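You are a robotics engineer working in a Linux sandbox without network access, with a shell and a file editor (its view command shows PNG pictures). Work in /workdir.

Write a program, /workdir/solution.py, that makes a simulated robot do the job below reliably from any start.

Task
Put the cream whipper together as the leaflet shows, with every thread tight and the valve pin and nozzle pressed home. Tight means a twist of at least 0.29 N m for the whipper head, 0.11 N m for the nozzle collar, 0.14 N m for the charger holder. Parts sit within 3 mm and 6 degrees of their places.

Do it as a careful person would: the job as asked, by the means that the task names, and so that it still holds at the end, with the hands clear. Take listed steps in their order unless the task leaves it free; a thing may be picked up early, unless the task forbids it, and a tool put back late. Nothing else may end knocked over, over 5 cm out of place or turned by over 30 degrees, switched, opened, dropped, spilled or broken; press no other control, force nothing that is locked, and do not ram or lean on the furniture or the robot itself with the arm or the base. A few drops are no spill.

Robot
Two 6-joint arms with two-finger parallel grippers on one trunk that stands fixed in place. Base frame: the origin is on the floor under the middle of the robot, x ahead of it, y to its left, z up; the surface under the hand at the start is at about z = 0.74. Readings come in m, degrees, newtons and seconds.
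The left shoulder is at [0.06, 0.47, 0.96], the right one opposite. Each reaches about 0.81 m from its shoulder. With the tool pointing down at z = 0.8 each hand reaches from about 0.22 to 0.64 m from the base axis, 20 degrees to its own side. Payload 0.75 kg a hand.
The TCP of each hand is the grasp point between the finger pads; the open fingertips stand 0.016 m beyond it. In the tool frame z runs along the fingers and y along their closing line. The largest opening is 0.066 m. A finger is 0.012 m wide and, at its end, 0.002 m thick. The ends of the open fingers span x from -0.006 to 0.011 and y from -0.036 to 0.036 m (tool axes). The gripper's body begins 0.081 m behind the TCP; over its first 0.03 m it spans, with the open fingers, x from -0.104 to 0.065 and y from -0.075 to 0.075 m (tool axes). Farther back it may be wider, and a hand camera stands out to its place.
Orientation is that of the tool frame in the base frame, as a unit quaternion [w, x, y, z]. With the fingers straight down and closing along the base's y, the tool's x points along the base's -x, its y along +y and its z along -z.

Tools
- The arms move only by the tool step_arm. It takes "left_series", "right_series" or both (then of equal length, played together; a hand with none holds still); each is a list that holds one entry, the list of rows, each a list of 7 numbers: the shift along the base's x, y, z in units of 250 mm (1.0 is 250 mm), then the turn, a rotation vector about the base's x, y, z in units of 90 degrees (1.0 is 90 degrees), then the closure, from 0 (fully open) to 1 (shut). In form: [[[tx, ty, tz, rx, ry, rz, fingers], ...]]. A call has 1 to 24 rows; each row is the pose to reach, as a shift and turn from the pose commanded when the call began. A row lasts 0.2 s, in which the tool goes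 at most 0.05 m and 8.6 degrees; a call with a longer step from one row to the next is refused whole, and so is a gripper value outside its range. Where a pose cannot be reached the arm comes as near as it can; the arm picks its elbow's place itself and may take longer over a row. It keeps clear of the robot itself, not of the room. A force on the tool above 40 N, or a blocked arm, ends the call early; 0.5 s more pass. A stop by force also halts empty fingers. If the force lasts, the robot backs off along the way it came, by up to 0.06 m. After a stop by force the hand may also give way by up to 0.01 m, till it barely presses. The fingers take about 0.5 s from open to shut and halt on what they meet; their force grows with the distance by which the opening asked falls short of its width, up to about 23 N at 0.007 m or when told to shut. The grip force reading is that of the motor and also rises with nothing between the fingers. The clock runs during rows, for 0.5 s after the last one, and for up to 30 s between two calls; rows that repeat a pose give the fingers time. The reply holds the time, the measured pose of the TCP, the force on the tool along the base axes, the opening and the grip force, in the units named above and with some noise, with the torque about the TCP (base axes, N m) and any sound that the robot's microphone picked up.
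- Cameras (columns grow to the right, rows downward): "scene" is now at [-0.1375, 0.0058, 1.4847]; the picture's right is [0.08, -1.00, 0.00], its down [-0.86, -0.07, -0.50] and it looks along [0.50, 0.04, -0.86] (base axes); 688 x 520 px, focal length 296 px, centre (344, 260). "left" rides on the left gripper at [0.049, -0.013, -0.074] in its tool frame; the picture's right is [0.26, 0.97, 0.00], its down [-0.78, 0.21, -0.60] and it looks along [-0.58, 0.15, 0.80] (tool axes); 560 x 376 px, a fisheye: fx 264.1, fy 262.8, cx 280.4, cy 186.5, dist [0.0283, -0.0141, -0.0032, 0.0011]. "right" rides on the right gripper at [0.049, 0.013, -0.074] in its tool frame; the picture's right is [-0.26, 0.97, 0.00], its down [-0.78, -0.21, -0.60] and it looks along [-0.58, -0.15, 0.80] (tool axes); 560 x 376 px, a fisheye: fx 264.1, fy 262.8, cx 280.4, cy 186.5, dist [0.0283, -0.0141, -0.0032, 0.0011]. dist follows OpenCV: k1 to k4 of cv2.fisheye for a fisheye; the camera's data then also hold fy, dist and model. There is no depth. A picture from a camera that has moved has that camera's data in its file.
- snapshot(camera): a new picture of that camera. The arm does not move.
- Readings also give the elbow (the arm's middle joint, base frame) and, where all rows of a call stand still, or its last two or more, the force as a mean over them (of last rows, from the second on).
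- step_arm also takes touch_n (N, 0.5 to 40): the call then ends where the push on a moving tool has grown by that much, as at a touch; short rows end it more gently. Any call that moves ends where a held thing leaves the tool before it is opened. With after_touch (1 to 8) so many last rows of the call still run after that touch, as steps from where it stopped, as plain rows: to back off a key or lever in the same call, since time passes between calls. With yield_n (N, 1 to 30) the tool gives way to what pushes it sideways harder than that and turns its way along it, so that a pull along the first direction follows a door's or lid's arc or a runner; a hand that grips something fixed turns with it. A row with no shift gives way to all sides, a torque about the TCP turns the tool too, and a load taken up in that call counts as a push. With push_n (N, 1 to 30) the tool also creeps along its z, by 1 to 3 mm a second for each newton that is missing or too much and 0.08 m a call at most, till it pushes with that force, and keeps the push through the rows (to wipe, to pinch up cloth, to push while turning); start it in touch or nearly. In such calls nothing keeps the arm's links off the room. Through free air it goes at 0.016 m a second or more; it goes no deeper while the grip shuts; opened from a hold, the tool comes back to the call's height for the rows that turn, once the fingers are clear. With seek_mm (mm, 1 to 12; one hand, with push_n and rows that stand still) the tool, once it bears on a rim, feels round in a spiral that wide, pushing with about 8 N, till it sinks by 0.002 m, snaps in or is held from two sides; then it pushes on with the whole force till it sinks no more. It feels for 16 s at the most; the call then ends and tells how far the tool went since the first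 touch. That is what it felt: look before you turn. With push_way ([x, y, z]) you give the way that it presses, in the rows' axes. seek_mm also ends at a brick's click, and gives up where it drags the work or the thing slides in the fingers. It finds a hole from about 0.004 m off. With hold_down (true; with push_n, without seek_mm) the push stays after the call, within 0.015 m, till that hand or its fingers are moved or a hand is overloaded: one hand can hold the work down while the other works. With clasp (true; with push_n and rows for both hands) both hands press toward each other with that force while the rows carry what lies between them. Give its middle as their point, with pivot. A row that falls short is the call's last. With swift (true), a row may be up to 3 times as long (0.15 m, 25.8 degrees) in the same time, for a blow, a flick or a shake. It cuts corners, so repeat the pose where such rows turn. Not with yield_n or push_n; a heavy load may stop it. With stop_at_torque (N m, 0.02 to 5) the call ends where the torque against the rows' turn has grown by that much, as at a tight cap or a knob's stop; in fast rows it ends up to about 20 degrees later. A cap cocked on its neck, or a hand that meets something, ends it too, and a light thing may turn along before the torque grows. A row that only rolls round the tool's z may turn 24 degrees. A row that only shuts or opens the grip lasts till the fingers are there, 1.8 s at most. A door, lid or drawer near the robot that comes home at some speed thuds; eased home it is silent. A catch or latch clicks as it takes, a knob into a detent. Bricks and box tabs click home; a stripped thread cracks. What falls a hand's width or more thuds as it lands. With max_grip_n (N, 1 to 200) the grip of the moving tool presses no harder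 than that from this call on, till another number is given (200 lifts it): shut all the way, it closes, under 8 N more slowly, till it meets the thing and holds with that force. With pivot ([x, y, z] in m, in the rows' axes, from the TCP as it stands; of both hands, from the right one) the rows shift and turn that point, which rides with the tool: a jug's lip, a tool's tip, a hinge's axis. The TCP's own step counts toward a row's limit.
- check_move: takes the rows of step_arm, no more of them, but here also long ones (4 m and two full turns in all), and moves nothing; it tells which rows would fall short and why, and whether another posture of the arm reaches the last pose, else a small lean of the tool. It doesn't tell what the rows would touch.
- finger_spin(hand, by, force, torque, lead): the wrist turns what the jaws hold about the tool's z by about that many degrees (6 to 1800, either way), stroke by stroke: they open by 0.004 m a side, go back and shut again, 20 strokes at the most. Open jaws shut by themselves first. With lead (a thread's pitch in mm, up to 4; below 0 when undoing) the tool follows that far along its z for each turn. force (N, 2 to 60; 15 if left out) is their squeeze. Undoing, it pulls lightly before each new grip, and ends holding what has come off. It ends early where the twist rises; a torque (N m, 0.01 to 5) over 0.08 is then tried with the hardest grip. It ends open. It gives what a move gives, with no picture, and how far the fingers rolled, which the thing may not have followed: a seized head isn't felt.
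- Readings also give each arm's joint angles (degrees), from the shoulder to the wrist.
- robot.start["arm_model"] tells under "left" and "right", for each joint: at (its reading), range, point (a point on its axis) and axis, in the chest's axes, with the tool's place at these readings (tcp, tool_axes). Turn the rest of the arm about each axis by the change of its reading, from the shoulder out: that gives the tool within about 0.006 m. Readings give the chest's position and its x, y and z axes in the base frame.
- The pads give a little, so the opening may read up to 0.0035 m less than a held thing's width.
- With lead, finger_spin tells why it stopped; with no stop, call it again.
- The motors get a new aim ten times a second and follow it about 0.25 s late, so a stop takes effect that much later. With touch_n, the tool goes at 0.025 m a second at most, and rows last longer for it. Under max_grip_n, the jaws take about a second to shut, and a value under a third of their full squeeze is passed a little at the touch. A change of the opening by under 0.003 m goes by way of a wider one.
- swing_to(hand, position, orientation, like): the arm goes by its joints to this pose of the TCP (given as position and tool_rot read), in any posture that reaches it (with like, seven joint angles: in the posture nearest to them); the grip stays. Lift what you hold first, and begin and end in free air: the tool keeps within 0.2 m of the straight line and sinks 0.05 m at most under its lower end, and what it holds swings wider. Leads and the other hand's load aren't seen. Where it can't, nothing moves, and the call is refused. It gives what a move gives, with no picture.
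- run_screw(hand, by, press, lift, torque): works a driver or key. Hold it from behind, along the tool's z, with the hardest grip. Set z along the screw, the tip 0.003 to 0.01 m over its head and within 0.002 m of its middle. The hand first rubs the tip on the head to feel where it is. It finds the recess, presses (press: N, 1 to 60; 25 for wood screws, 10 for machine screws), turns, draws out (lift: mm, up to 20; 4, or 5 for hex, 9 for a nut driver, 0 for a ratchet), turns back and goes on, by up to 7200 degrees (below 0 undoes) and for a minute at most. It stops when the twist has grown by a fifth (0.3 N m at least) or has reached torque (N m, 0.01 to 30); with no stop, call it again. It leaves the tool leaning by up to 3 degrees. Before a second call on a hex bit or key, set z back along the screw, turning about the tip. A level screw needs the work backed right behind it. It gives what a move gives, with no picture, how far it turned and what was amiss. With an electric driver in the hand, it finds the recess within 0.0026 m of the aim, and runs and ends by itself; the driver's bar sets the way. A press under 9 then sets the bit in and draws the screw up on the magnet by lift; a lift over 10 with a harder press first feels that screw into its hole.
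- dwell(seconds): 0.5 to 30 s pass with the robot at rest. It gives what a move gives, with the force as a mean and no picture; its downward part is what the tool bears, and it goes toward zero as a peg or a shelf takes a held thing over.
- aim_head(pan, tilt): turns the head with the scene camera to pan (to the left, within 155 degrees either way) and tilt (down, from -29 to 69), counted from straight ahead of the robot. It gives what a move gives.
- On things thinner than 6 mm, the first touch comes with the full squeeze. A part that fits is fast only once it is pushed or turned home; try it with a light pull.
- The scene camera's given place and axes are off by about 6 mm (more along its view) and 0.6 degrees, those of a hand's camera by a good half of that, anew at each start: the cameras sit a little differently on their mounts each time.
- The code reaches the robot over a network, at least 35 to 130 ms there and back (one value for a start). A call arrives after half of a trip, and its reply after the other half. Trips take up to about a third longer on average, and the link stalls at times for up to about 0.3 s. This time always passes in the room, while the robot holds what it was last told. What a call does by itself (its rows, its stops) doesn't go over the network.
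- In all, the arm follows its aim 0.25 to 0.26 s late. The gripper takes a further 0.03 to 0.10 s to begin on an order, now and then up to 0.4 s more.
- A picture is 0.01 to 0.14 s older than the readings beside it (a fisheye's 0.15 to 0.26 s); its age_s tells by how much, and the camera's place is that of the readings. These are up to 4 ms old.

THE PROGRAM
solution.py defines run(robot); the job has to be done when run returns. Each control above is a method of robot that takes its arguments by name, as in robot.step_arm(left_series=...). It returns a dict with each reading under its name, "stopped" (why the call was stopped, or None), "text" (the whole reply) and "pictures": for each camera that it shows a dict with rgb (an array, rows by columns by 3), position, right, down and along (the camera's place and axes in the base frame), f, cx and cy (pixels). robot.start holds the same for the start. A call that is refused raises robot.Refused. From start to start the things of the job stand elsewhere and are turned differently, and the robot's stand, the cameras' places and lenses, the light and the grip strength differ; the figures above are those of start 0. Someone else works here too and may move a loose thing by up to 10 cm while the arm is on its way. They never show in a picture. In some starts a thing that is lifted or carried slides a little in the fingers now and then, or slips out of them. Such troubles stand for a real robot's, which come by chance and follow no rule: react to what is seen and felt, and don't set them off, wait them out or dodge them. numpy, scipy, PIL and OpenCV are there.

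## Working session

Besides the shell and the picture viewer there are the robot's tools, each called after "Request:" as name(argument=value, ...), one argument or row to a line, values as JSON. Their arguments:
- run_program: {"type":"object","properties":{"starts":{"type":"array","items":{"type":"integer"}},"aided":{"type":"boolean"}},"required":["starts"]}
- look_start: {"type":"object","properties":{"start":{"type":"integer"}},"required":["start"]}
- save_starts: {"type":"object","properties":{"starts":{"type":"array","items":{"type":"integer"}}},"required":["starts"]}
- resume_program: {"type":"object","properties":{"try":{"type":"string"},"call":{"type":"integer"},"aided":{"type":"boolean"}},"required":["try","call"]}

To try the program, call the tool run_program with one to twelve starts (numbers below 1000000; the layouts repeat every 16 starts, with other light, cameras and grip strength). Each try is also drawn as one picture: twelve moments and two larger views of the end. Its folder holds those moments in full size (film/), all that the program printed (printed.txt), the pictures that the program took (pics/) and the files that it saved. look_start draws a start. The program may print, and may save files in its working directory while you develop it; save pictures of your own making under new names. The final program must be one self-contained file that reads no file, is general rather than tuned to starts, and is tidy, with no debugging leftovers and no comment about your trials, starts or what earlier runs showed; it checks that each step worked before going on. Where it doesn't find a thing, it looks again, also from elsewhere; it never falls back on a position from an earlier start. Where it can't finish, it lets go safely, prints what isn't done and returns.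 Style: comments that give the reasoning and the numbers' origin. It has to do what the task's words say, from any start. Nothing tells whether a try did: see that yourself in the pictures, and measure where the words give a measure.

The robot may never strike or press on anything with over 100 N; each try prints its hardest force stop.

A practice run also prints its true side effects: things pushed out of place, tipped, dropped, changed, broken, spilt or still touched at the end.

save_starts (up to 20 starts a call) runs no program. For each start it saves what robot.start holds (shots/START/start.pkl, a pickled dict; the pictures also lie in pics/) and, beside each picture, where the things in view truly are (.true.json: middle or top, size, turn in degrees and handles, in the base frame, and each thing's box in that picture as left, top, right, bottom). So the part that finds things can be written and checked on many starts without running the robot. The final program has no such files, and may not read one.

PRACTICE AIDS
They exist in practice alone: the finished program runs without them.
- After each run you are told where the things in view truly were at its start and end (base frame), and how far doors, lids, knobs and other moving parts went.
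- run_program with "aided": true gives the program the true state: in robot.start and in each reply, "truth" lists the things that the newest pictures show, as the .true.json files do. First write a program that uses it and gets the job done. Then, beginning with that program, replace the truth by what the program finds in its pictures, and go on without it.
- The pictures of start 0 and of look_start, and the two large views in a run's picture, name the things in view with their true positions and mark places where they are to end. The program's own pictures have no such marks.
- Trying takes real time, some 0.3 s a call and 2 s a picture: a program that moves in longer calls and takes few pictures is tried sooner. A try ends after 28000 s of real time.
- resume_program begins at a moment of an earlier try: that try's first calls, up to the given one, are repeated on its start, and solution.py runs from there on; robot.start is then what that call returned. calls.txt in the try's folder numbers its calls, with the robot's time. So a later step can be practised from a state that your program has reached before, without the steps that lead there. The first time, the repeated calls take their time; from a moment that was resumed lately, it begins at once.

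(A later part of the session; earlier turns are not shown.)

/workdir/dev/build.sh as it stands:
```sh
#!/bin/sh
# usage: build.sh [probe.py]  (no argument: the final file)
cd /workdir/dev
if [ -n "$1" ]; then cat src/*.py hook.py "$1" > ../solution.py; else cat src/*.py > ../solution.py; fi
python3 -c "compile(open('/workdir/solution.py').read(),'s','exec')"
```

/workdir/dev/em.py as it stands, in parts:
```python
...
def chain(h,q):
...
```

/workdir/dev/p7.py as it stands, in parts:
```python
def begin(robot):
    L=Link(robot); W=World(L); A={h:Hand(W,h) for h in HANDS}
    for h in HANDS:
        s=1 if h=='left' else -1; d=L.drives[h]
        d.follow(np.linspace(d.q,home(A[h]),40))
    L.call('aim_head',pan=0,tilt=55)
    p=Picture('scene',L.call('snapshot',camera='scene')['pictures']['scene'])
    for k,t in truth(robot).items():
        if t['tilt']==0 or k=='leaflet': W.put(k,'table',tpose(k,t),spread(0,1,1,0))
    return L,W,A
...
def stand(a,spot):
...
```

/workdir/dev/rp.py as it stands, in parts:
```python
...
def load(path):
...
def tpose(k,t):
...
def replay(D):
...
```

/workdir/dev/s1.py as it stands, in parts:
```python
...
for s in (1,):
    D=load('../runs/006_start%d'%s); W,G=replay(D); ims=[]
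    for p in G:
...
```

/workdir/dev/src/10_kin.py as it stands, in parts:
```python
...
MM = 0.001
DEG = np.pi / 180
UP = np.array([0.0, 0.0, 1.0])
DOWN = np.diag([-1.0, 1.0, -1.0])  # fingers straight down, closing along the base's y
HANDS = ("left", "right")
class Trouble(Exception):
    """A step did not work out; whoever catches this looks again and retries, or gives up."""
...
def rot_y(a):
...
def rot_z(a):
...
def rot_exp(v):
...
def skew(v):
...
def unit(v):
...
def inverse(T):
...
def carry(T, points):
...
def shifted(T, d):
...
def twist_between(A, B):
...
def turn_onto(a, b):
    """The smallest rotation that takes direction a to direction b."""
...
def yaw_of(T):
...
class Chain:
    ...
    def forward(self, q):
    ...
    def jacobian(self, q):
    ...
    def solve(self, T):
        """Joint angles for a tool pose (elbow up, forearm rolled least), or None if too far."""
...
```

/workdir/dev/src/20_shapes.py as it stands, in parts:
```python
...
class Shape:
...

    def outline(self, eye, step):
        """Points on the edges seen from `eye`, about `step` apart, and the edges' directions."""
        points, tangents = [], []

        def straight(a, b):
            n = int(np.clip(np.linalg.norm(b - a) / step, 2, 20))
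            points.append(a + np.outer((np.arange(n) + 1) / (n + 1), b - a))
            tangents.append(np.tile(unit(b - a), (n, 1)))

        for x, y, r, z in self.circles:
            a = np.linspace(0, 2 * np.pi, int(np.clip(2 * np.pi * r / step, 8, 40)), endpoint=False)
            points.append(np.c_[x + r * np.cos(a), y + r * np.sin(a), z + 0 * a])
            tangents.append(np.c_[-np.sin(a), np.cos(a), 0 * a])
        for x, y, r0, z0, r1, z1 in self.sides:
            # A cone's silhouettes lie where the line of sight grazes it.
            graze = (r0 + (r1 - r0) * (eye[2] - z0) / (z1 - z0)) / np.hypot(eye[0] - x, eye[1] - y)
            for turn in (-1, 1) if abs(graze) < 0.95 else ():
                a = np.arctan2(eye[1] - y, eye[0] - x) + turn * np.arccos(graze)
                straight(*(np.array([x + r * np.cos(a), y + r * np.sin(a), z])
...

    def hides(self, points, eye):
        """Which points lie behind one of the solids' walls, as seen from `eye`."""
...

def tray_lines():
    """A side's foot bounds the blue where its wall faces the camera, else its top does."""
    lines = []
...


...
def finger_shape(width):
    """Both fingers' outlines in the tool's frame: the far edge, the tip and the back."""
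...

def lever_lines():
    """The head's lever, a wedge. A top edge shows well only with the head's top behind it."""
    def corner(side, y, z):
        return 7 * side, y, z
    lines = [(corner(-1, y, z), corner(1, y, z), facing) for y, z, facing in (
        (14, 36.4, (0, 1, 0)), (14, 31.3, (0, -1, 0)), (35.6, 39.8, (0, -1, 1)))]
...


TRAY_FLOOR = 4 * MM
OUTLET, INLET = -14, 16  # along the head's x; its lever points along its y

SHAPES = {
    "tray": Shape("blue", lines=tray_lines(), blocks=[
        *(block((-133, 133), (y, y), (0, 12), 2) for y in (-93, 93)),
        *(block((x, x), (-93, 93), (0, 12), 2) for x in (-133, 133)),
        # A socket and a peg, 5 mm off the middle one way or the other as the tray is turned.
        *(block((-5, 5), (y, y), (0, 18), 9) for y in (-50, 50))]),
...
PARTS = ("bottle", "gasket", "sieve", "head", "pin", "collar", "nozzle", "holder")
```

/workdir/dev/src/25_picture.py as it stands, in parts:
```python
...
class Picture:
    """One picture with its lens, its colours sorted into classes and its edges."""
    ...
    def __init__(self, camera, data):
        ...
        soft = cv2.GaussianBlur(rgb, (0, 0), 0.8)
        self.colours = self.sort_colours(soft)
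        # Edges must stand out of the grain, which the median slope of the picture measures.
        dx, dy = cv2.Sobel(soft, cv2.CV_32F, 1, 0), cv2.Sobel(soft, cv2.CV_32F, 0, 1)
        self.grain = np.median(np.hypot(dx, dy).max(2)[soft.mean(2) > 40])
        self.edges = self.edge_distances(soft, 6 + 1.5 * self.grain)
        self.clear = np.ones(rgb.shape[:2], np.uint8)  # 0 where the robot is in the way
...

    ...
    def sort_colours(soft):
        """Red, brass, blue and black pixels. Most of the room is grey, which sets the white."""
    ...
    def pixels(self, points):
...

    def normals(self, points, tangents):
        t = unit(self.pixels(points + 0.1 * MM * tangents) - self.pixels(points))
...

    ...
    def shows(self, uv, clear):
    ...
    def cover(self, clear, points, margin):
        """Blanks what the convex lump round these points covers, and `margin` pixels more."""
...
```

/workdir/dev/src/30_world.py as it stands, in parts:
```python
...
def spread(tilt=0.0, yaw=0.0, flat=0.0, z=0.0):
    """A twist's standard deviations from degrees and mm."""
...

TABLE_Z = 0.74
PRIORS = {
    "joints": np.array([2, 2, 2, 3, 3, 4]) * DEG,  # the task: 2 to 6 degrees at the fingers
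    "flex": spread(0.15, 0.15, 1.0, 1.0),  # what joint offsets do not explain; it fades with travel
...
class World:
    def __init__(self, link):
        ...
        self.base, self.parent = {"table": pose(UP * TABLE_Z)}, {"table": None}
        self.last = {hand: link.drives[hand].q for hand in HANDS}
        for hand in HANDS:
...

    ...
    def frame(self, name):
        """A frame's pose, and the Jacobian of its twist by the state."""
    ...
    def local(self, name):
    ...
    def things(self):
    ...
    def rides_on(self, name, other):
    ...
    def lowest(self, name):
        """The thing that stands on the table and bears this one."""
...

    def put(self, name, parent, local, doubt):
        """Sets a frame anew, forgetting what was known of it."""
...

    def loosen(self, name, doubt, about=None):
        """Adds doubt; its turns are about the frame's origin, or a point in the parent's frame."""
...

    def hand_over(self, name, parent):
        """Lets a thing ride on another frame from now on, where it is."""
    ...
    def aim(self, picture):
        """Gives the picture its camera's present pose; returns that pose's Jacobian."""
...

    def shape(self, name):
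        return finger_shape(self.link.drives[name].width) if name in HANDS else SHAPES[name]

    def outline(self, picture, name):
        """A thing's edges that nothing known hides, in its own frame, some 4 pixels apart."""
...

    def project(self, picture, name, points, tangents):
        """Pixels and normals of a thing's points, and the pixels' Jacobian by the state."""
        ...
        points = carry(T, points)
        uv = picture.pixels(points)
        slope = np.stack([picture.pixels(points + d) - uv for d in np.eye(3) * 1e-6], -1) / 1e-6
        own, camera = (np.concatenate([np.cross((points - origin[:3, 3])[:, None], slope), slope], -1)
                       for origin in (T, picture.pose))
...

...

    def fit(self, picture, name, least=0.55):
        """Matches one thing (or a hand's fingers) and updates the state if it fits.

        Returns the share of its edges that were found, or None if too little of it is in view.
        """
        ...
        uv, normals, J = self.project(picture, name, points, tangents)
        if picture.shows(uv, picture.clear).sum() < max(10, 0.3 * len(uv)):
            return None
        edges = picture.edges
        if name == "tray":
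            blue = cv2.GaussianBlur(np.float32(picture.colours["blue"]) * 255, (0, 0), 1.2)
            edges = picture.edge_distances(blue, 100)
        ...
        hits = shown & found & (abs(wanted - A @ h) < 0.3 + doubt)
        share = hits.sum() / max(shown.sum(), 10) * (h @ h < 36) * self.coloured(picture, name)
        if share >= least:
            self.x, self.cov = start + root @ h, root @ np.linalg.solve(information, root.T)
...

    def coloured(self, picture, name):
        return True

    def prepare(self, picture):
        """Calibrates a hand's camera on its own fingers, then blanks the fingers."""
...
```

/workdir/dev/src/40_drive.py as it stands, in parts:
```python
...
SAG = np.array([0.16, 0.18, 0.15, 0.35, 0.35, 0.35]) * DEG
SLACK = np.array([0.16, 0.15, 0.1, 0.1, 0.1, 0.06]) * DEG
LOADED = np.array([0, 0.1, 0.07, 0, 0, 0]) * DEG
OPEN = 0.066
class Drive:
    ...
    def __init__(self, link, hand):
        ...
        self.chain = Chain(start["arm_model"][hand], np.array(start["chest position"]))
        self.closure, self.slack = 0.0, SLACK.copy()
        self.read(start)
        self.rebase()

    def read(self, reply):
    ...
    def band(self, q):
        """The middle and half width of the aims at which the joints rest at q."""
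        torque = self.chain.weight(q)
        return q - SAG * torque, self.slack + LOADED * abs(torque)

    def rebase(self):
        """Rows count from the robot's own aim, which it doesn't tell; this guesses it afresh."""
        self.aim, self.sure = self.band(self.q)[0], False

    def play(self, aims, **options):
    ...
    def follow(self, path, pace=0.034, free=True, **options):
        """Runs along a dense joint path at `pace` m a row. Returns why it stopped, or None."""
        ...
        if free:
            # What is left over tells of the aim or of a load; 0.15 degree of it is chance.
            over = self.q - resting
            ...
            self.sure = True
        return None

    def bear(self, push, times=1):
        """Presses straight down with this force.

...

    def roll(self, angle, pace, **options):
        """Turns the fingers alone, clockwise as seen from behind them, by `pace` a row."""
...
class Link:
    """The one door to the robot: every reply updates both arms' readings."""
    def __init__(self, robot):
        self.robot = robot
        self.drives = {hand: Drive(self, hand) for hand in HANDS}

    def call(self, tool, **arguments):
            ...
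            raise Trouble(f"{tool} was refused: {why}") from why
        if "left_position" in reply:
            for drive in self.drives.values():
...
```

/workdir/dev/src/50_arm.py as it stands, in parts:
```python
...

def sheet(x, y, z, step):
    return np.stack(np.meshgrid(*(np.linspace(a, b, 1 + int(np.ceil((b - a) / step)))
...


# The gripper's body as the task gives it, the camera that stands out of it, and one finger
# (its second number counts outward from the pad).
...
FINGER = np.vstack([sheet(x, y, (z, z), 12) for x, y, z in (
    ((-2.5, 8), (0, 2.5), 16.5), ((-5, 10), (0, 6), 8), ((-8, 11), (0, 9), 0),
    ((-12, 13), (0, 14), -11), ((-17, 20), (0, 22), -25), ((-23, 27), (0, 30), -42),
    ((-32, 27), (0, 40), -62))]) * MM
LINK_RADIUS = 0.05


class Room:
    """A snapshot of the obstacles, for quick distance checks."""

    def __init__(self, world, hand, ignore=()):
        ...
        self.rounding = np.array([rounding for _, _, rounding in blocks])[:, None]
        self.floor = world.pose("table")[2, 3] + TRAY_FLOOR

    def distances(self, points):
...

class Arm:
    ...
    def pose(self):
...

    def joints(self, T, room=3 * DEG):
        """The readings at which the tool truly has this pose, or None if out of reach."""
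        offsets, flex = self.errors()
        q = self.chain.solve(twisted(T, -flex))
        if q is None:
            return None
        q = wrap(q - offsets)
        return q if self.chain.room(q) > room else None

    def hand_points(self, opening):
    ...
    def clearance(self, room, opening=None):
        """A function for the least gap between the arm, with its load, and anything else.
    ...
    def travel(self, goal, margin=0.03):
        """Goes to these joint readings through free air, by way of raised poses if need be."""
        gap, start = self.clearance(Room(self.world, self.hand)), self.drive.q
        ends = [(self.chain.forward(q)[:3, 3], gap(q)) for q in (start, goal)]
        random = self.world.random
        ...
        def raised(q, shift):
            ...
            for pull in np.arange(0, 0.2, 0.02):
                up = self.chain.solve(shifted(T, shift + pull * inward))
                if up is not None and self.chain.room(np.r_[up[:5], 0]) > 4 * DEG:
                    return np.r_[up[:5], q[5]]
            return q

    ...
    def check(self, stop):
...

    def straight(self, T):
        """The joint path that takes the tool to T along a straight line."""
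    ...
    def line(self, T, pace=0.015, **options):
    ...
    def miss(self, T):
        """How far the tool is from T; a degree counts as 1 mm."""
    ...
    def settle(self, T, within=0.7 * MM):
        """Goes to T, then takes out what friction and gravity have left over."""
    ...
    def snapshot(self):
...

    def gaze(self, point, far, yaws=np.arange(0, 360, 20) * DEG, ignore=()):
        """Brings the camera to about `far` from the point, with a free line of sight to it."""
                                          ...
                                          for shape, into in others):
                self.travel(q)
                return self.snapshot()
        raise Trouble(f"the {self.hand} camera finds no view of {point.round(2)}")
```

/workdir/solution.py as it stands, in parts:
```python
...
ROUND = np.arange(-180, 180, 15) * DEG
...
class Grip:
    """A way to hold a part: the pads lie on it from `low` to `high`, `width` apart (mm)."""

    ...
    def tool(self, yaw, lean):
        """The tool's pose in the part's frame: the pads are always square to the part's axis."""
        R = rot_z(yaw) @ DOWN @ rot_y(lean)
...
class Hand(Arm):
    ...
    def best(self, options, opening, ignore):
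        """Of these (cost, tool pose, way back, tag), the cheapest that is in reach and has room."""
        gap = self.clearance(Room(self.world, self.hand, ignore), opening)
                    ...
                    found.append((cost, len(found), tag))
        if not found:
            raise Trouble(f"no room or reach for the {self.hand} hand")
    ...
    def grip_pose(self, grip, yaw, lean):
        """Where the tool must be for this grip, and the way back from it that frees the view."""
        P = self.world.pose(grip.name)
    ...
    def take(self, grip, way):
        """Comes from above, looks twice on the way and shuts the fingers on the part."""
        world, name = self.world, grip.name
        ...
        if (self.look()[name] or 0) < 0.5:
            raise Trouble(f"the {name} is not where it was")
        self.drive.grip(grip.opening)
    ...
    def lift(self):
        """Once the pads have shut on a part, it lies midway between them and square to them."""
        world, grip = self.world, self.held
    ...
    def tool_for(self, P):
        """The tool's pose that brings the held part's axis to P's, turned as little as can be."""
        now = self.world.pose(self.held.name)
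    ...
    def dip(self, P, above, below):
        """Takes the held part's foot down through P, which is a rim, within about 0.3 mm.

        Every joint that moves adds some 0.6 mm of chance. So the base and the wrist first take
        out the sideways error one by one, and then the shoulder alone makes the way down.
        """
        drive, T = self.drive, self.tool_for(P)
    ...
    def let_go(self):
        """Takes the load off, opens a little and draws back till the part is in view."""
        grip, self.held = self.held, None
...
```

View /workdir/pics/a.png

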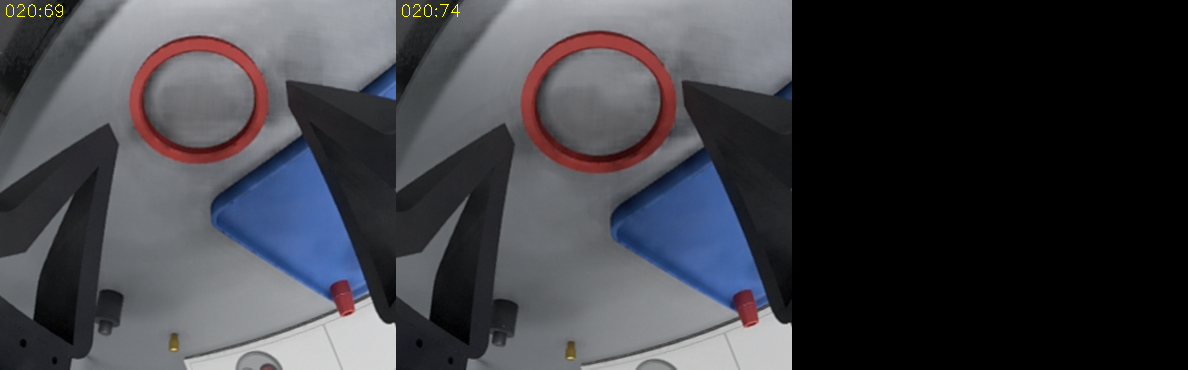

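```bash
cd /workdir/dev && cp -r src src_ctx3 && python3 - <<'E'
import re
s=open('src/20_shapes.py').read()
s=s.replace('''def tray_lines():''','''def visible_edges(shown, hiding, eye, focal):
    """The edges, some 4 pixels apart, of (shape, pose) pairs that other such pairs don't hide."""
    points, tangents = [], []
    for shape, T in shown:
        own = carry(inverse(T), eye)
        at, along = shape.outline(own, 4 * np.linalg.norm(own - shape.middle) / focal)
        points.append(carry(T, at))
        tangents.append(along @ T[:3, :3].T)
    points, tangents = np.vstack(points), np.vstack(tangents)
    for shape, T in hiding:
        into = inverse(T)
        seen = ~shape.hides(carry(into, points), carry(into, eye))
        points, tangents = points[seen], tangents[seen]
    return points, tangents


def tray_lines():''')
s=s.replace('''    def outline(self, eye, step):''','''    def resting(self, spot, R):
        """The pose, turned by R, in which it rests on the point `spot` with its middle over it."""
        return pose(spot - (R @ self.middle) * [1, 1, 0] - UP * (self.hull @ R[2]).min(), R)

    def outline(self, eye, step):''')
s=s.replace('''
def lever_lines():''','''

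def lever_lines():''').replace('\n\n\n\ndef lever','\n\n\ndef lever')
open('src/20_shapes.py','w').write(s)

s=open('src/30_world.py').read()
a=s.index('    def outline(self, picture, name):'); b=s.index('    def project(')
s=s[:a]+'''    def group(self, names, frame):
        """These things as (shape, pose in that frame) pairs."""
        into = inverse(self.pose(frame))
        return [(SHAPES[name], into @ self.pose(name)) for name in names]

    def outline(self, picture, name):
        """The edges that nothing known hides, of a thing or a hand's fingers, in its own frame."""
        if name in HANDS:
            shape, hiding = finger_shape(self.link.drives[name].width), []
        else:
            shape, hiding = SHAPES[name], self.group(self.things(), name)
        eye = carry(inverse(self.pose(name)), picture.pose[:3, 3])
        return visible_edges([(shape, pose())], hiding, eye, picture.focal[0])

'''+s[b:]
a=s.index('    def shape(self, name):'); b=s.index('    def group(')
s=s[:a]+s[b:]
s=s.replace('''        uv = picture.pixels(points)
        slope = np.stack([picture.pixels(points + d) - uv for d in np.eye(3) * 1e-6], -1) / 1e-6
''','''        uv, slope = picture.slopes(points)
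''')
s=s.replace('''        share = hits.sum() / max(shown.sum(), 10) * (h @ h < 36) * self.coloured(picture, name)
''','''        if name in PARTS:
            hits &= picture.at(picture.tints[SHAPES[name].colour], uv)
        share = hits.sum() / max(shown.sum(), 10) * (h @ h < 36)
''')
s=s.replace('''    def coloured(self, picture, name):
        return True

''','')
s=s.replace('''            blue = cv2.GaussianBlur(np.float32(picture.colours["blue"]) * 255, (0, 0), 1.2)''','''            blue = cv2.GaussianBlur(np.float32(picture.colours["blue"]) * 255, (0, 0), 1.2)''')
s=s.replace('''    def put(self, name, parent, local, doubt):''','''    def riders(self, name):
        """The thing itself and all that it bears."""
        return [other for other in self.things() if self.rides_on(other, name)]

    def ground(self, spots):
        """The height over the table of what a thing would stand on there: the table or the tray."""
        inside = abs(carry(inverse(self.local("tray")), spots)[..., :2]) < TRAY_HALF
        return TRAY_FLOOR * inside.all(-1)

    def put(self, name, parent, local, doubt):''')
open('src/30_world.py','w').write(s)

s=open('src/20_shapes.py').read()
s=s.replace('TRAY_FLOOR = 4 * MM\n','TRAY_HALF, TRAY_FLOOR = np.array([135, 95]) * MM, 4 * MM\n')
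open('src/20_shapes.py','w').write(s)

s=open('src/25_picture.py').read()
s=s.replace('''        self.colours = self.sort_colours(soft)
''','''        self.colours = self.sort_colours(soft)
        # A coloured part's edges lie within 3 pixels of its colour; steel takes on any.
        self.tints = {name: cv2.dilate(np.uint8(mask), np.ones((7, 7))) > 0
                      for name, mask in [*self.colours.items(), (None, soft[..., 0] >= 0)]}
''')
s=s.replace('''    def normals(self, points, tangents):''','''    def slopes(self, points):
        """The points' pixels, and how these change as the points shift."""
        uv = self.pixels(points + np.eye(4, 3)[:, None] * 1e-6)
        return uv[3], np.moveaxis(uv[:3] - uv[3], 0, -1) / 1e-6

    def normals(self, points, tangents):''')
open('src/25_picture.py','w').write(s)
E
cat > src/35_find.py <<'E'


# ---------------------------------------------------------------------------------------------
# Finding things whose place is not known: each shape is slid over the table, and scored by the
# share of its edges that the pictures bear out.
# ---------------------------------------------------------------------------------------------

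def sheet(x, y, z, step):
    return np.stack(np.meshgrid(*(np.linspace(a, b, 1 + int(np.ceil((b - a) / step - 1e-6)))
                                  for a, b in (x, y, z))), -1).reshape(-1, 3)


CELL, TILE = 3 * MM, 48 * MM  # a cell is a pixel of the scene camera; over a tile a view is linear
CHANCE = 0.35  # the share of edges that clutter matches
FAIR, SURE = 0.5, 0.68


class Finder:
    """Searches pictures whose cameras' poses are known to a few mm, in the table's frame."""

    def __init__(self, world, pictures):
        self.world, self.pictures = world, pictures
        self.table = world.pose("table")

    def match(self, group, P, reach, colour=None, slack=1.3):
        """Slides a group of shapes up to `reach` from P. Returns the best score and pose."""
        shifts = sheet((-reach, reach), (-reach, reach), (0, 0), CELL)
        side = int(np.sqrt(len(shifts)))
        shifts[:, 2] = self.world.ground(carry(P, group[0][0].middle) + shifts)
        T = self.table @ P
        total, count = np.zeros(len(shifts)), np.zeros(len(shifts))
        for picture in self.pictures:
            uv = picture.pixels(carry(T, group[0][0].middle))
            if not (abs(uv - picture.centre) < picture.size / 2 + 20).all():
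                continue
            eye = carry(inverse(T), picture.pose[:3, 3])
            points, tangents = visible_edges(group, group, eye, picture.focal[0])
            points = carry(T, points)
            uv, slopes = picture.slopes(points)
            at = uv + (shifts @ slopes.reshape(-1, 3).T).reshape(len(shifts), -1, 2)
            gaps = picture.gaps(picture.edges, at, picture.normals(points, tangents @ T[:3, :3].T))
            near = np.exp(-(gaps / slack) ** 2) * picture.at(picture.tints[colour], at)
            shown = picture.shows(at, picture.clear)
            score = (shown * (near - CHANCE)).sum(1).reshape(side, side)
            # Each view may be off by a cell.
            total += (score + 2 * cv2.dilate(score, np.ones((3, 3)))).ravel() / 3
            count += shown.sum(1)
        scores = CHANCE + total / (count + 30)  # few points prove little
        return scores.max(), shifted(P, shifts[scores.argmax()])

    def tiles(self, shape, area):
        """The tiles of this area round which at least half of the views show fitting edges."""
        spots = sheet(*area, (0, 0), TILE)
        votes = np.zeros(len(spots))
        for picture in self.pictures:
            edges = (picture.edges.min(0) == 0) & (picture.clear > 0) & picture.tints[shape.colour]
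            free = cv2.distanceTransform(np.uint8(~edges), cv2.DIST_L2, 3)
            uv, slopes = picture.slopes(carry(self.table, spots + shape.middle))
            reach = (0.7 * TILE + shape.radius) * np.linalg.norm(slopes, axis=2).max(1)
            votes += picture.shows(uv, picture.clear) * np.where(picture.at(free, uv) < reach, 1, -1)
        return spots[votes >= 0]

    def search(self, name, area, turns):
        """The best score and pose of a thing, with all that it bears, turned one of these ways."""
        world, shape = self.world, SHAPES[name]
        group = world.group(world.riders(name), name) if name in world.parent else [(shape, pose())]

        def best(spots, turns, reach):
            return max((self.match(group, shape.resting(spot, R), reach, shape.colour)
                        for spot in spots for R in turns), key=lambda found: found[0], default=(0, None))

        score, P = best(self.tiles(shape, area), turns, TILE / 2)
        if score and any(part.lines for part, _ in group):
            # The head is the one part whose turn about its own axis shows.
            spins = [P[:3, :3] @ rot_z(a) for a in np.arange(0, 360, 8) * DEG]
            score, P = best([carry(P, shape.middle) * [1, 1, 0]], spins, 4 * CELL)
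        return score, P

    def take_in(self, name, P):
        """Enters a find in the world, and blanks it so that no other thing claims its edges."""
        upright = P[2, 2] > 0.9
        self.world.put(name, "table", P, spread(0, 5, 4, 0) if upright else spread(5, 8, 4, 1.5))
        for picture, part in product(self.pictures, self.world.riders(name)):
            picture.cover(picture.clear, carry(self.world.pose(part), SHAPES[part].hull), 1)

    def on_table(self, uv, height):
        """The points at this height over the table that the scene camera has at these pixels."""
        picture = self.pictures[0]
        T = inverse(self.table) @ picture.pose
        rays = np.c_[(uv - picture.centre) / picture.focal, np.ones(len(uv))] @ T[:3, :3].T
        return T[:3, 3] + rays * (height - T[2, 3]) / rays[:, 2:]

    def tray(self):
        """The tray is the largest blue patch."""
        count, labels, stats, _ = cv2.connectedComponentsWithStats(
            cv2.morphologyEx(np.uint8(self.pictures[0].colours["blue"]), cv2.MORPH_OPEN, np.ones((3, 3))))
        if count > 1:
            patch = np.argwhere(labels == 1 + stats[1:, cv2.CC_STAT_AREA].argmax())[:, ::-1]
            middle, size, turn = cv2.minAreaRect(np.float32(self.on_table(patch, 6 * MM)[:, :2]))
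            if np.allclose(sorted(size)[::-1], 2 * TRAY_HALF, atol=0.04):
                return pose([*middle, 0], rot_z((turn + 90 * (size[0] < size[1])) * DEG))
        raise Trouble("the tray is not in view")

    def leaflet(self):
        """The leaflet stands behind the tray, facing the robot."""
        group, tray = [(SHAPES["leaflet"], pose())], self.world.local("tray")[:3, 3]
        spots = tray + sheet((0.12, 0.36), (-0.48, 0.48), (0, 0), TILE)
        score, P = max((self.match(group, pose(spot, rot_z(turn * DEG)), TILE / 2, slack=2.5)
                        for spot in spots for turn in range(-114, -65, 4)), key=lambda found: found[0])
        if score < FAIR:
            raise Trouble("the leaflet is not in view")
        return P * [[1], [1], [1], [1]]

    def front(self):
        """The table's front edge: the first sharp step in brightness from the tray on."""
        picture, tray = self.pictures[0], self.world.local("tray")[:3, 3]
        xs = tray[0] - np.arange(0.11, 0.35, CELL)
        points = np.array([sheet((x, x), (-0.4, 0.2), (0, 0), 0.01) for x in xs])
        uv = picture.pixels(carry(self.table, points))
        across = picture.gaps(picture.edges, uv, picture.normals(carry(self.table, points), np.eye(3)[1]))
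        return xs[np.argmax(np.median(across, axis=1) < 1.5)]
E
python3 - <<'E'
s=open('/workdir/dev/src/50_arm.py').read()
a=s.index('def sheet('); b=s.index("# The gripper's body")
open('/workdir/dev/src/50_arm.py','w').write(s[:a]+s[b:])
E
cat > s2.py <<'E'
exec(open('rp.py').read())
ims=[]
for s in range(12):
    D=load('../runs/006_start%d'%s); W,G=replay(D); p=next(G); W.prepare(p); T=D['truth']; t0=time.time()
    F=Finder(W,[p]); W.put('tray','table',F.tray(),spread(0,2,5,0)); sh=W.fit(p,'tray')
    F.take_in('leaflet',F.leaflet()); t1=time.time(); fr=F.front()
    sc,P=F.search('bottle',((.2,.65),(-.5,.3)),[np.eye(3)]); F.take_in('bottle',P)
    e=lambda n:(W.pose(n)[:2,3]-tpose(n,T[n])[:2,3])*1000
    print(s,'tray',round(sh,2),e('tray'),'leaf',e('leaflet'),round(yaw_of(W.pose('leaflet'))/DEG-T['leaflet']['yaw'],1),'front',round(fr-T['tray']['centre'][0],3),'bottle',round(sc,2),e('bottle'),'t',round(t1-t0,1),round(time.time()-t1,1))
E
export OMP_NUM_THREADS=1 OPENBLAS_NUM_THREADS=1; python3 s2.py
```

```text
0 tray 0.95 [6.11 2.2 ] leaf [11.11  4.2 ] 0.0 front -0.2 bottle 0.56 [2.   5.47] t 11.0 1.2
1 tray 0.97 [2.12 0.02] leaf [ 7.12 -3.98] -1.0 front -0.186 bottle 0.6 [ 6.   -2.53] t 11.0 1.2
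2 tray 0.97 [ 2.34 -3.13] leaf [ 0.34 -3.13] -2.0 front -0.207 bottle 0.58 [ 5.   -6.76] t 10.5 1.2
3 tray 1.0 [-1.17  6.51] leaf [4.83 6.51] -1.0 front -0.189 bottle 0.58 [-6.    7.41] t 11.4 1.2
4 tray 1.0 [ 9.74 -6.79] leaf [13.74 -9.79] -1.0 front -0.184 bottle 0.53 [ 3.   -6.65] t 10.5 1.1
5 tray 0.98 [ 3.62 -4.75] leaf [ 8.62 -4.75] -1.0 front -0.184 bottle 0.58 [ 8.   -5.53] t 11.0 1.2
6 tray 1.0 [12.49  3.34] leaf [13.49  6.34] 1.0 front -0.188 bottle 0.58 [12.    4.47] t 11.6 1.3
7 tray 1.0 [ 2.71 -9.04] leaf [  9.71 -17.04] 3.0 front -0.131 bottle 0.61 [ 4.   -9.59] t 11.5 1.2
8 tray 0.96 [-0.47 -0.22] leaf [ 2.53 -1.22] 1.0 front -0.209 bottle 0.57 [-4.   -0.65] t 11.3 1.3
9 tray 0.98 [ 1.31 -3.34] leaf [ 16.31 -11.34] 0.0 front -0.184 bottle 0.57 [ 9.   -5.53] t 10.7 1.4
10 tray 1.0 [12.93  3.33] leaf [13.93  3.33] 0.0 front -0.196 bottle 0.61 [10.    3.41] t 10.6 1.1
11 tray 0.98 [5.72 1.9 ] leaf [12.72  1.9 ] -2.0 front -0.194 bottle 0.58 [7.   0.53] t 11.3 1.3
```

```bash
cd /workdir/dev && python3 - <<'E'
import pickle
L=pickle.load(open('../runs/018_start7/log.pkl','rb'))['log']
for e in L:
    if 'heard' in e['r']['text']: print([k for k in e['r'] if not k.startswith(('left','right'))], repr(e['r']['text'][-200:]), e['r'].get('heard')); break
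L=pickle.load(open('../runs/020_start1/log.pkl','rb'))['log']; print(repr(L[-1]['r']['text'][:200]))
E
grep -n "swing_to" *.py | head -3
```

```text
['stopped', 'text', 'time_s', 'chest position', 'chest axes', 'head pan, tilt', 'heard', 'truth', 'pictures'] " a turn about the tool's z of: [190.0, -150.0]\nchest position: [0.0, 0.0002, 0.96]\nchest axes: [[1.0, 0.0, 0.0001], [0.0, 1.0, -0.0002], [-0.0001, 0.0002, 1.0]]\nhead pan, tilt: [0.0, 55.1]\nheard: snap" snap
'time_s: 59.5\nleft_position: [0.218, 0.4012, 1.0763]\nleft_tool_rot: [0.0, 0.173, 0.985, -0.001]\nleft_ft_force: [1.2, 0.4, 0.7]\nleft_mean force: [0.94, -0.6, -0.01]\nleft_moment: [0.03, -0.04, -0.01]\nlef'
p6.py:19:            r_=L.call('swing_to',hand=h,position=T[:3,3].tolist(),orientation=quat(T),like=np.insert(c[h]/DEG,2,0).tolist()); cmd[h]=T
```

```bash
cd /workdir/dev && grep -n "def quat" -A2 p6.py | head -4; python3 - <<'E'
s=open('src/40_drive.py').read()
s=s.replace('''        self.closure, self.slack = 0.0, SLACK.copy()
        self.read(start)
''','''        self.closure, self.friction = 0.0, np.ones(6)
        self.doubt = np.tile(np.diag([0, 0.3 ** 2]), (6, 1, 1))  # of each joint's aim and friction
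        self.read(start)
''')
s=s.replace('''        return q - SAG * torque, self.slack + LOADED * abs(torque)''','''        return q - SAG * torque, self.friction * (SLACK + LOADED * abs(torque))''')
s=s.replace('''        self.aim, self.sure = self.band(self.q)[0], False
''','''        self.aim = self.band(self.q)[0]
        self.doubt[:, 0], self.doubt[:, :, 0] = 0, 0
        self.doubt[:, 0, 0] = (0.7 * DEG) ** 2

    def learn(self, over, way, travel):
        """What a move leaves over tells of each joint's aim and friction; 0.12 degree is chance."""
        self.doubt[:, 0, 0] += (0.04 * DEG) ** 2 + (0.006 * travel) ** 2
        self.doubt[:, 1, 1] += 0.02 ** 2
        slope = np.c_[abs(way), -way * self.band(self.q)[1] / self.friction]
        shared = np.einsum("jab,jb->ja", self.doubt, slope)
        gain = shared / ((slope * shared).sum(1, keepdims=True) + (0.12 * DEG) ** 2)
        self.aim = self.aim + gain[:, 0] * over
        self.friction = np.clip(self.friction + gain[:, 1] * over, 0.3, 2.5)
        self.doubt -= gain[:, :, None] * shared[:, None]
''')
a=s.index("            # What is left over tells of the aim"); b=s.index("        return None\n\n    def bear")
s=s[:a]+"            self.learn(self.q - resting, way, abs(path[-1] - path[0]).max())\n"+s[b:]
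s=s.replace('''    def bear(self, push, times=1):''','''    def swing(self, q):
        """Goes there by the joints: rows cannot pass through a straight wrist."""
        T = self.chain.forward(self.band(q)[0])
        self.link.call("swing_to", hand=self.hand, position=T[:3, 3].tolist(),
                       orientation=np.roll(Rotation.from_matrix(T[:3, :3]).as_quat(), 1).tolist(),
                       like=np.insert(q / DEG, 2, 0).tolist())
        self.rebase()

    def bear(self, push, times=1):''')
s=s.replace('''        self.robot = robot
        self.drives''','''        self.robot, self.heard = robot, ""
        self.drives''')
s=s.replace('''        if "left_position" in reply:''','''        self.heard += str(reply.get("heard") or "")
        if "left_position" in reply:''')
open('src/40_drive.py','w').write(s)

s=open('src/30_world.py').read()
s=s.replace('def fit(self, picture, name, least=0.55):','def fit(self, picture, name):').replace('if share >= least:','if share >= FITS:')
s=s.replace('TABLE_Z = 0.74\n','TABLE_Z = 0.74\nFITS = 0.55  # a thing is seen when this share of its edges is found\n')
s=s.replace('''        Returns the share of its edges that were found, or None if too little of it is in view.''','''        Returns the share of its edges that were found, or 0 if too little of it is in view.''')
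s=s.replace('''0.3 * len(uv)):
            return None''','''0.3 * len(uv)):
            return 0''')
s=s.replace('''    def prepare(self, picture):''','''    def choose(self, picture, name, poses, doubt):
        """Matches a thing in each of these poses and keeps the best, if it fits."""
        x, cov = self.x, self.cov
        outcomes = [(FITS, x, cov, self.base[name])]
        for local in poses:
            self.x, self.cov = x.copy(), cov.copy()
            self.put(name, self.parent[name], local, doubt)
            outcomes.append((self.fit(picture, name), self.x, self.cov, local))
        _, self.x, self.cov, self.base[name] = max(outcomes, key=lambda outcome: outcome[0])
        return max(outcome[0] for outcome in outcomes[1:])

    def prepare(self, picture):''')
s=s.replace('''        self.last = {hand''','''        self.unseen = 0  # while parts are being looked for, the arms stay above this height
        self.last = {hand''')
open('src/30_world.py','w').write(s)

s=open('src/50_arm.py').read()
s=s.replace('''        self.floor = world.pose("table")[2, 3] + TRAY_FLOOR''','''        self.floor = world.pose("table")[2, 3] + max(TRAY_FLOOR, world.unseen)''')
s=s.replace('''        """The readings at which the tool truly has this pose, or None if out of reach."""''','''        """The readings at which the tool truly has this pose, or None if out of reach.

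        The wrist must stay bent the way it is, by 12 degrees at least.
        """''')
s=s.replace('''        return q if self.chain.room(q) > room else None
''','''        bent = q[4] * np.sign(self.drive.q[4]) > 12 * DEG
        return q if bent and self.chain.room(q) > room else None
''')
s=s.replace('''                up = self.chain.solve(shifted(T, shift + pull * inward))
                if up is not None and self.chain.room(np.r_[up[:5], 0]) > 4 * DEG:
''','''                up = self.chain.solve(shifted(T, shift + pull * inward))
                if (up is not None and self.chain.room(np.r_[up[:5], 0]) > 4 * DEG
                        and up[4] * np.sign(q[4]) > 12 * DEG):
''')
s=s.replace('''        gap, start = self.clearance(Room(self.world, self.hand)), self.drive.q
''','''        if goal is None:
            raise Trouble(f"that is out of the {self.hand} arm's reach")
        gap, start = self.clearance(Room(self.world, self.hand)), self.drive.q
''')
s=s.replace('''    def straight(self, T):''','''    def park(self, level=False):
        """Goes up beside the scene camera's view, the fingers down or, with `level`, ahead."""
        side = np.sign(self.chain.shoulder[1])
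        down = self.chain.solve(pose([0.22, side * 0.4, 1.09], rot_z(-side * 20 * DEG) @ DOWN))
        ahead = down * [1, 1, 1, 1, 0, 1] - [0, 0, 0, 0, 25 * DEG, 0]
        here, there = (down if self.drive.q[4] > 0 else ahead), (ahead if level else down)
        if abs(here - self.drive.q).max() > 3 * DEG:
            self.travel(here)
        if here is not there:
            self.drive.swing(there)

    def straight(self, T):''')
s=s.replace('''    def gaze(self, point, far, yaws=np.arange(0, 360, 20) * DEG, ignore=()):''','''    def gaze(self, point, far, yaws=ROUND, ignore=()):''')
s=s.replace('LINK_RADIUS = 0.05\n','LINK_RADIUS = 0.05\nROUND = np.arange(-180, 180, 15) * DEG\n')
s=s.replace('''                self.travel(q)
                return self.snapshot()''','''                return self.travel(q)''')
open('src/50_arm.py','w').write(s)

s=open('src/35_find.py').read()
s=s.replace("return P * [[1], [1], [1], [1]]","return P")
open('src/35_find.py','w').write(s)
E
cat > src/60_hands.py <<'E'


# ---------------------------------------------------------------------------------------------
# What one hand does: take a part, set it down, lower it into a seat, hold the bottle.
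# ---------------------------------------------------------------------------------------------

TIP = 16.5 * MM  # the fingertips stand this far beyond the TCP


class Grip:
    """A way to hold a part: the pads lie on it from `low` to `high`, `width` apart (mm)."""

    def __init__(self, name, low, high, width):
        self.name = name
        self.low, self.high, self.width = low * MM, high * MM, width * MM
        self.middle = UP * (self.low + self.high) / 2
        self.opening = min(OPEN, self.width + 14 * MM)

    def tool(self, yaw, lean):
        """The tool's pose in the part's frame: the pads are always square to the part's axis."""
        R = rot_z(yaw) @ DOWN @ rot_y(lean)
        return pose(self.middle - R[:, 2] * (TIP - (self.high - self.low) / 2), R)


GRIPS = {grip.name: grip for grip in (
    Grip("bottle", 140, 151, 47.5), Grip("gasket", 0.5, 7.4, 59.4), Grip("sieve", 24, 31, 46.6),
    Grip("head", 14, 29, 60), Grip("pin", 12, 21, 12), Grip("collar", 14, 27, 24),
    Grip("nozzle", 3, 12.6, 18.4), Grip("holder", 62, 78, 24.8))}
# The left hand holds the bottle from the side. At this height its body passes over the small
# parts and under the turning right hand.
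WAIST = Grip("bottle", 106, 118, 66)


class Hand(Arm):
    held = None  # the grip in which a part is held

    def carries(self):
        return self.held is not None and self.world.parent[self.held.name] == self.hand

    def doubt(self, name, times):
        """Allows for a part having slid in the fingers, or its stack having been nudged."""
        world = self.world
        if world.parent[name] == self.hand:
            pads = carry(world.local(name), self.held.middle)
            world.loosen(name, times * np.array([0.2 * DEG, DEG, 0.5 * DEG, MM, 0.1 * MM, MM]), pads)
        else:
            world.loosen(world.lowest(name), times * spread(0, 2, 1.5, 0))

    def look(self, *needed):
        """Takes a picture and matches all known things to it; those named must be found."""
        world, picture = self.world, self.snapshot()
        for name in needed:
            self.doubt(name, 1)
        eye = picture.pose[:3, 3]
        names = sorted(set(world.things()) - {"leaflet"}, key=lambda name: (
            np.linalg.norm(world.pose(name)[:3, 3] - eye) / (SHAPES[name].radius + 0.02)))
        shares = {name: world.fit(picture, name) for name in names}
        for name in needed:
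            if max(shares[part] for part in world.riders(name)) < FITS:
                self.doubt(name, 4)
                if world.fit(picture, name) < FITS:
                    raise Trouble(f"the {name} is not where it was")
        return picture

    def best(self, options, opening, ignore):
        """Of these (cost, tool pose, way back, tag), the cheapest that is in reach and has room."""
        gap = self.clearance(Room(self.world, self.hand, ignore), opening)
        found = []
        for cost, T, back, tag in sorted(options, key=lambda option: option[0]):
            if found and cost > min(found)[0]:
                break
            joints = [self.joints(shifted(T, k * back), 8 * DEG) for k in (0, 0.5, 1)]
            if all(q is not None for q in joints):
                least = min(gap(q) for q in joints)
                if least > 1.5 * MM:
                    cost += 30 * max(0, 0.015 - least) + 0.05 * abs(joints[0] - self.drive.q).sum()
                    found.append((cost, len(found), tag))
        return min(found)[2] if found else None

    # -- taking ---------------------------------------------------------------------------------

    def grip_pose(self, grip, yaw, lean):
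        """Where the tool must be for this grip, and the way back from it that frees the view."""
        P = self.world.pose(grip.name)
        T = P @ grip.tool(yaw, lean)
        hull = carry(P, SHAPES[grip.name].hull)[:, 2]
        tips = carry(T, self.hand_points(grip.width)[:2 * len(FINGER)])[:, 2].min()
        T = shifted(T, UP * max(0, hull.min() + 0.5 * MM - tips))
        return T, T[:3, 2] * (hull.max() + 0.02 - tips) / min(T[2, 2], -0.5)

    def plan(self, grip, leans, cost=lambda T: 0):
        """The best (yaw, lean) for taking a part as it stands or lies, or None."""
        options, P = [], self.world.pose(grip.name)
        outward = unit((P[:3, 3] - self.chain.shoulder) * [1, 1, 0])
        for way in product(ROUND, leans):
            R = P[:3, :3] @ grip.tool(*way)[:3, :3]
            if R[2, 2] < -np.cos(55 * DEG) and abs(R[2, 1]) < np.sin(10 * DEG):
                T, back = self.grip_pose(grip, *way)
                # The arm strays most toward and from its shoulder, so a wide part is best
                # gripped across that line.
                narrow = (grip.width > 0.055) * abs(R[:, 1] @ outward)
                options.append((2 * np.arccos(max(0, -R[2, 2]) ** 1.001) + 0.5 * narrow + cost(T), T, back, way))
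        return self.best(options, grip.opening, [grip.name])

    def take(self, grip, way):
        """Comes from above, looks twice on the way and shuts the fingers on the part."""
        name, drive = grip.name, self.drive
        self.travel(self.joints(shifted(*self.grip_pose(grip, *way)), 0))
        self.look(name)
        drive.grip(grip.opening)
        for _ in range(3):
            for height in (12 * MM, 4 * MM):
                T = self.grip_pose(grip, *way)[0]
                depth = grip.high - grip.low if abs(way[1]) < 20 * DEG else grip.width
                self.settle(shifted(T, -T[:3, 2] * (depth + height)), height / 5 + 0.4 * MM)
                if height > 10 * MM:
                    self.look(name)
            self.line(T, 0.005, free=False)
            # Coming up short means that a finger has landed on something: never push on.
            if (T[:3, 3] - self.pose()[:3, 3]) @ T[:3, 2] < 4 * MM:
                break
        else:
            raise Trouble(f"the fingers do not get round the {name}")
        for _ in range(2):
            if self.miss(T) > 1.2 * MM:
                self.line(T, free=False)
        drive.grip(0)
        self.held = grip
        self.feel()

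    def feel(self):
        # The pads give by up to 3.5 mm.
        if not -4.5 * MM < self.drive.width - self.held.width < 1.5 * MM:
            grip, self.held = self.held, None
            raise Trouble(f"the {grip.name} is not in the grip")

    def lift(self):
        """Once the pads have shut on a part, it lies midway between them and square to them."""
        world, grip = self.world, self.held
        local = inverse(self.pose()) @ world.pose(grip.name)
        pads = carry(local, grip.middle) * [1, 0, 1]
        R = turn_onto(local[:3, 2], unit(local[:3, 2] * [1, 0, 1])) @ local[:3, :3]
        world.put(grip.name, self.hand, pose(pads - R @ grip.middle, R), spread())
        world.loosen(grip.name, np.array([0.7 * DEG, DEG, 2 * DEG, 0, 0.4 * MM, 0]), pads)
        self.line(shifted(self.pose(), 0.025 * UP))
        self.feel()
        self.look(grip.name)

    # -- placing --------------------------------------------------------------------------------

    def placing(self, grip, tool, poses, rise, cost=lambda P, T: 0):
        """Of these poses for a part held with `tool`, the one that suits the arm best, or None."""
        options = [(cost(P, P @ tool), P @ tool, rise * UP, P) for P in poses]
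        return self.best(options, grip.opening, [grip.name])

    def in_hand(self):
        """The tool's pose in the held part's frame."""
        return inverse(self.world.local(self.held.name))

    def bring(self, P, rise):
        self.travel(self.joints(shifted(P @ self.in_hand(), rise * UP), 0))
        self.feel()

    def tool_for(self, P):
        """The tool's pose that brings the held part's axis to P's, turned as little as can be."""
        now = self.world.pose(self.held.name)
        return pose(P[:3, 3], turn_onto(now[:3, 2], P[:3, 2]) @ now[:3, :3]) @ self.in_hand()

    def dip(self, P, above, below):
        """Takes the held part's foot down through P, which is a rim, within about 0.3 mm.

        Every joint that moves adds some 0.6 mm of chance. So the base and the wrist first take
        out the sideways error one by one, and then the shoulder alone makes the way down.
        """
        drive, T = self.drive, self.tool_for(P)
        through = self.straight(T)[-1]
        lever = np.linalg.norm((T[:3, 3] - self.chain.shoulder)[:2])
        start = shifted(T, self.chain.jacobian(through)[3:, 1] * -above / lever)
        self.settle(start, 1.2 * MM)
        foot = self.world.local(self.held.name)[:3, 3]
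        for _ in range(8):
            J, here = self.chain.jacobian(drive.q), self.pose()
            J = (J[3:] - skew(here[:3, :3] @ foot) @ J[:3])[:, [0, 1, 4]]
            turns = np.linalg.solve(J, P[:3, 3] - carry(here, foot)) * [1, 0, 1]
            turns *= abs(turns) * np.linalg.norm(J, axis=0) > 0.3 * MM
            if not turns.any():
                break
            self.check(drive.follow([drive.q, drive.q + [turns[0], 0, 0, 0, turns[2], 0]]))
        depth = carry(self.pose(), foot)[2] - P[2, 3] + below
        self.check(drive.follow([drive.q, drive.q + np.eye(6)[1] * depth / lever], 0.003, False))

    def lower(self, P):
        """Lowers the held part toward P till it is there or rests; returns the height left."""
        stalls = 0
        for _ in range(20):
            height = self.world.pose(self.held.name)[2, 3] - P[2, 3]
            if height < 0.3 * MM or stalls == 2:
                break
            step = min(height + 1.5 * MM, 5 * MM)  # blocked, 5 mm press with about 9 N
            self.line(self.tool_for(shifted(P, UP * (height - step))), 0.003, free=False)
            sunk = height + P[2, 3] - self.world.pose(self.held.name)[2, 3]
            stalls = stalls + 1 if sunk < 0.25 * step else 0
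        return height

    def put_down(self, P):
        """Sets the held part down in this pose on the table or the tray."""
        world, name = self.world, self.held.name
        self.bring(P, 0.025)
        self.look(name)
        self.settle(self.tool_for(shifted(P, 6 * MM * UP)), 1.5 * MM)
        if self.lower(P) > 4 * MM:
            raise Trouble(f"something is in the way under the {name}")
        world.hand_over(name, "table")
        world.stand(name, world.local(name), 1.5)
        self.let_go()
        self.look(name)

    def let_go(self):
        """Takes the load off, opens a little and draws back till the part is in view."""
        grip, self.held = self.held, None
        self.drive.bear(0)
        self.drive.grip(min(OPEN, grip.width + 10 * MM))
        T = self.pose()
        hull = carry(inverse(T) @ self.world.pose(grip.name), SHAPES[grip.name].hull)
        self.line(shifted(T, -T[:3, 2] * (TIP - hull[:, 2].min() + 0.018)), 0.008)
        self.drive.grip(OPEN)

    # -- holding the bottle -----------------------------------------------------------------------

    @staticmethod
    def beside(foot, heading, back):
        """The level tool pose, camera below, with the bottle's axis `back` beyond the TCP."""
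        R = rot_z(heading) @ rot_y(-90 * DEG) @ DOWN
        return pose(foot + WAIST.middle - back * R[:, 2], R)

    def way_in(self, foot, ignore=()):
        """The best heading for holding a bottle that stands at `foot`, or None."""
        gap = self.clearance(Room(self.world, self.hand, ignore), OPEN)
        straight = np.arctan2(*(foot - self.chain.shoulder)[1::-1])
        options = []
        for turn in np.arange(-40, 41, 10) * DEG:
            joints = [self.joints(self.beside(foot, straight + turn, back), 6 * DEG, bend=-1)
                      for back in (0.005, 0.04, 0.08)]
            if all(q is not None for q in joints):
                least = min(gap(q) for q in joints)
                if least > 3 * MM:
                    options.append((abs(turn) + 60 * max(0, 0.015 - least), straight + turn))
        return min(options)[1] if options else None

    def hold(self):
        """Grips the bottle, which the other hand keeps still: it fills the open fingers."""
        world = self.world
        heading = self.way_in(world.pose("bottle")[:3, 3], world.riders("bottle"))
        if heading is None:
            raise Trouble(f"the {self.hand} hand has no way to the bottle")

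        def beside(back):
            return self.beside(world.pose("bottle")[:3, 3], heading, back)

        self.park(level=True)
        self.travel(self.joints(beside(0.08), 0), 0.02)
        for _ in range(3):
            for back in (0.05, 0.03):
                self.look("bottle")
                self.settle(beside(back))
            self.line(beside(0.005), 0.003, free=False)
            if self.miss(beside(0.005)) < 5 * MM:
                self.drive.grip(0)
                self.held = WAIST
                return self.feel()
            self.line(beside(0.06), 0.005)
        raise Trouble("the fingers do not get round the bottle")

    def withdraw(self):
        """Opens the fingers, whatever they hold, draws straight back and parks."""
        self.held = None
        self.drive.grip(min(OPEN, self.drive.width + 10 * MM))
        for back in (0.075, 0.04, 0.02):
            T = self.pose()
            T = shifted(T, -back * T[:3, 2])
            if T[2, 3] < 1.1 and self.joints(T) is not None:
                self.line(T, 0.005)
                break
        self.drive.grip(OPEN)
        self.park()
E
python3 - <<'E'
s=open('/workdir/dev/src/50_arm.py').read()
s=s.replace("def joints(self, T, room=3 * DEG):","def joints(self, T, room=3 * DEG, bend=0):")
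s=s.replace("The wrist must stay bent the way it is, by 12 degrees at least.","The wrist must be bent by 12 degrees at least, the way it is now unless `bend` says which.")
s=s.replace("q[4] * np.sign(self.drive.q[4]) > 12 * DEG\n        return q if","q[4] * np.sign(bend or self.drive.q[4]) > 12 * DEG\n        return q if")
open('/workdir/dev/src/50_arm.py','w').write(s)
s=open('/workdir/dev/src/30_world.py').read()
s=s.replace('''    def loosen(self, name''','''    def stand(self, name, P, doubt):
        """Enters a thing as resting on the table in about this pose, give or take `doubt` mm."""
        shape, upright = SHAPES[name], P[2, 2] > 0.9
        spot = carry(P, shape.middle) * [1, 1, 0]
        P = shape.resting(spot + UP * self.ground(spot), rot_z(yaw_of(P)) if upright else P[:3, :3])
        self.put(name, "table", P, spread(0, 4, doubt, 0) if upright else spread(5, 8, doubt, 1.5))

    def loosen(self, name''')
open('/workdir/dev/src/30_world.py','w').write(s)
s=open('/workdir/dev/src/35_find.py').read()
s=s.replace('''        upright = P[2, 2] > 0.9
        self.world.put(name, "table", P, spread(0, 5, 4, 0) if upright else spread(5, 8, 4, 1.5))
''','''        self.world.stand(name, P, 4)
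''')
open('/workdir/dev/src/35_find.py','w').write(s)
E
cat > src/70_job.py <<'E'


# ---------------------------------------------------------------------------------------------
# The job.
# ---------------------------------------------------------------------------------------------

class Seat:
    """Where a part goes, in mm in the frame of the part that bears it.

    On its way down the part's foot passes the `rims`, comes to `rest`, and is pressed or
    screwed `home`. A thread has the `twist` (N m) that the task asks for.
    """

    def __init__(self, base, aside, rims, rest, home, twist=None):
        self.base, self.aside, self.twist = base, aside * MM, twist
        self.rims, self.rest, self.home = np.array(rims) * MM, rest * MM, home * MM


SEATS = {  # in the leaflet's order
    "gasket": Seat("bottle", 0, [151.3], 130, 130),
    "sieve": Seat("bottle", 0, [151.3], 128, 128),
    "head": Seat("bottle", 0, [159.5], 144, 138, twist=0.29),
    "pin": Seat("head", OUTLET, [41.7], 39, 34),
    "collar": Seat("head", OUTLET, [56, 41.7], 38, 33, twist=0.11),
    "nozzle": Seat("collar", 0, [38.5], 32, 28),
    "holder": Seat("head", INLET, [44.4], 39, 33, twist=0.14),
}
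UPRIGHT = [np.eye(3)]
TUMBLED = [rot_y(np.pi)] + [rot_z(heading) @ rot_y(np.pi / 2) for heading in ROUND]
ROLL = 165 * DEG  # the wrist rolls 175 degrees either way


class Job:
    """The right hand assembles. The left one hands it far parts, and holds the bottle."""

    def __init__(self, robot):
        self.link = Link(robot)
        self.world = World(self.link)
        self.left, self.right = (Hand(self.world, hand) for hand in HANDS)
        self.front = None  # the x of the table's front edge
        self.done = []

    # -- looking round ----------------------------------------------------------------------------

    def views(self):
        """Pictures of the whole table: the scene camera's, then five from each hand."""
        world = self.world
        self.left.park()
        self.right.park()
        self.link.call("aim_head", pan=0, tilt=55)
        scene = Picture("scene", self.link.call("snapshot", camera="scene")["pictures"]["scene"])
        world.prepare(scene)
        if self.front is None:
            finder = Finder(world, [scene])
            world.put("tray", "table", finder.tray(), spread(0, 2, 5, 0))
            world.fit(scene, "tray")
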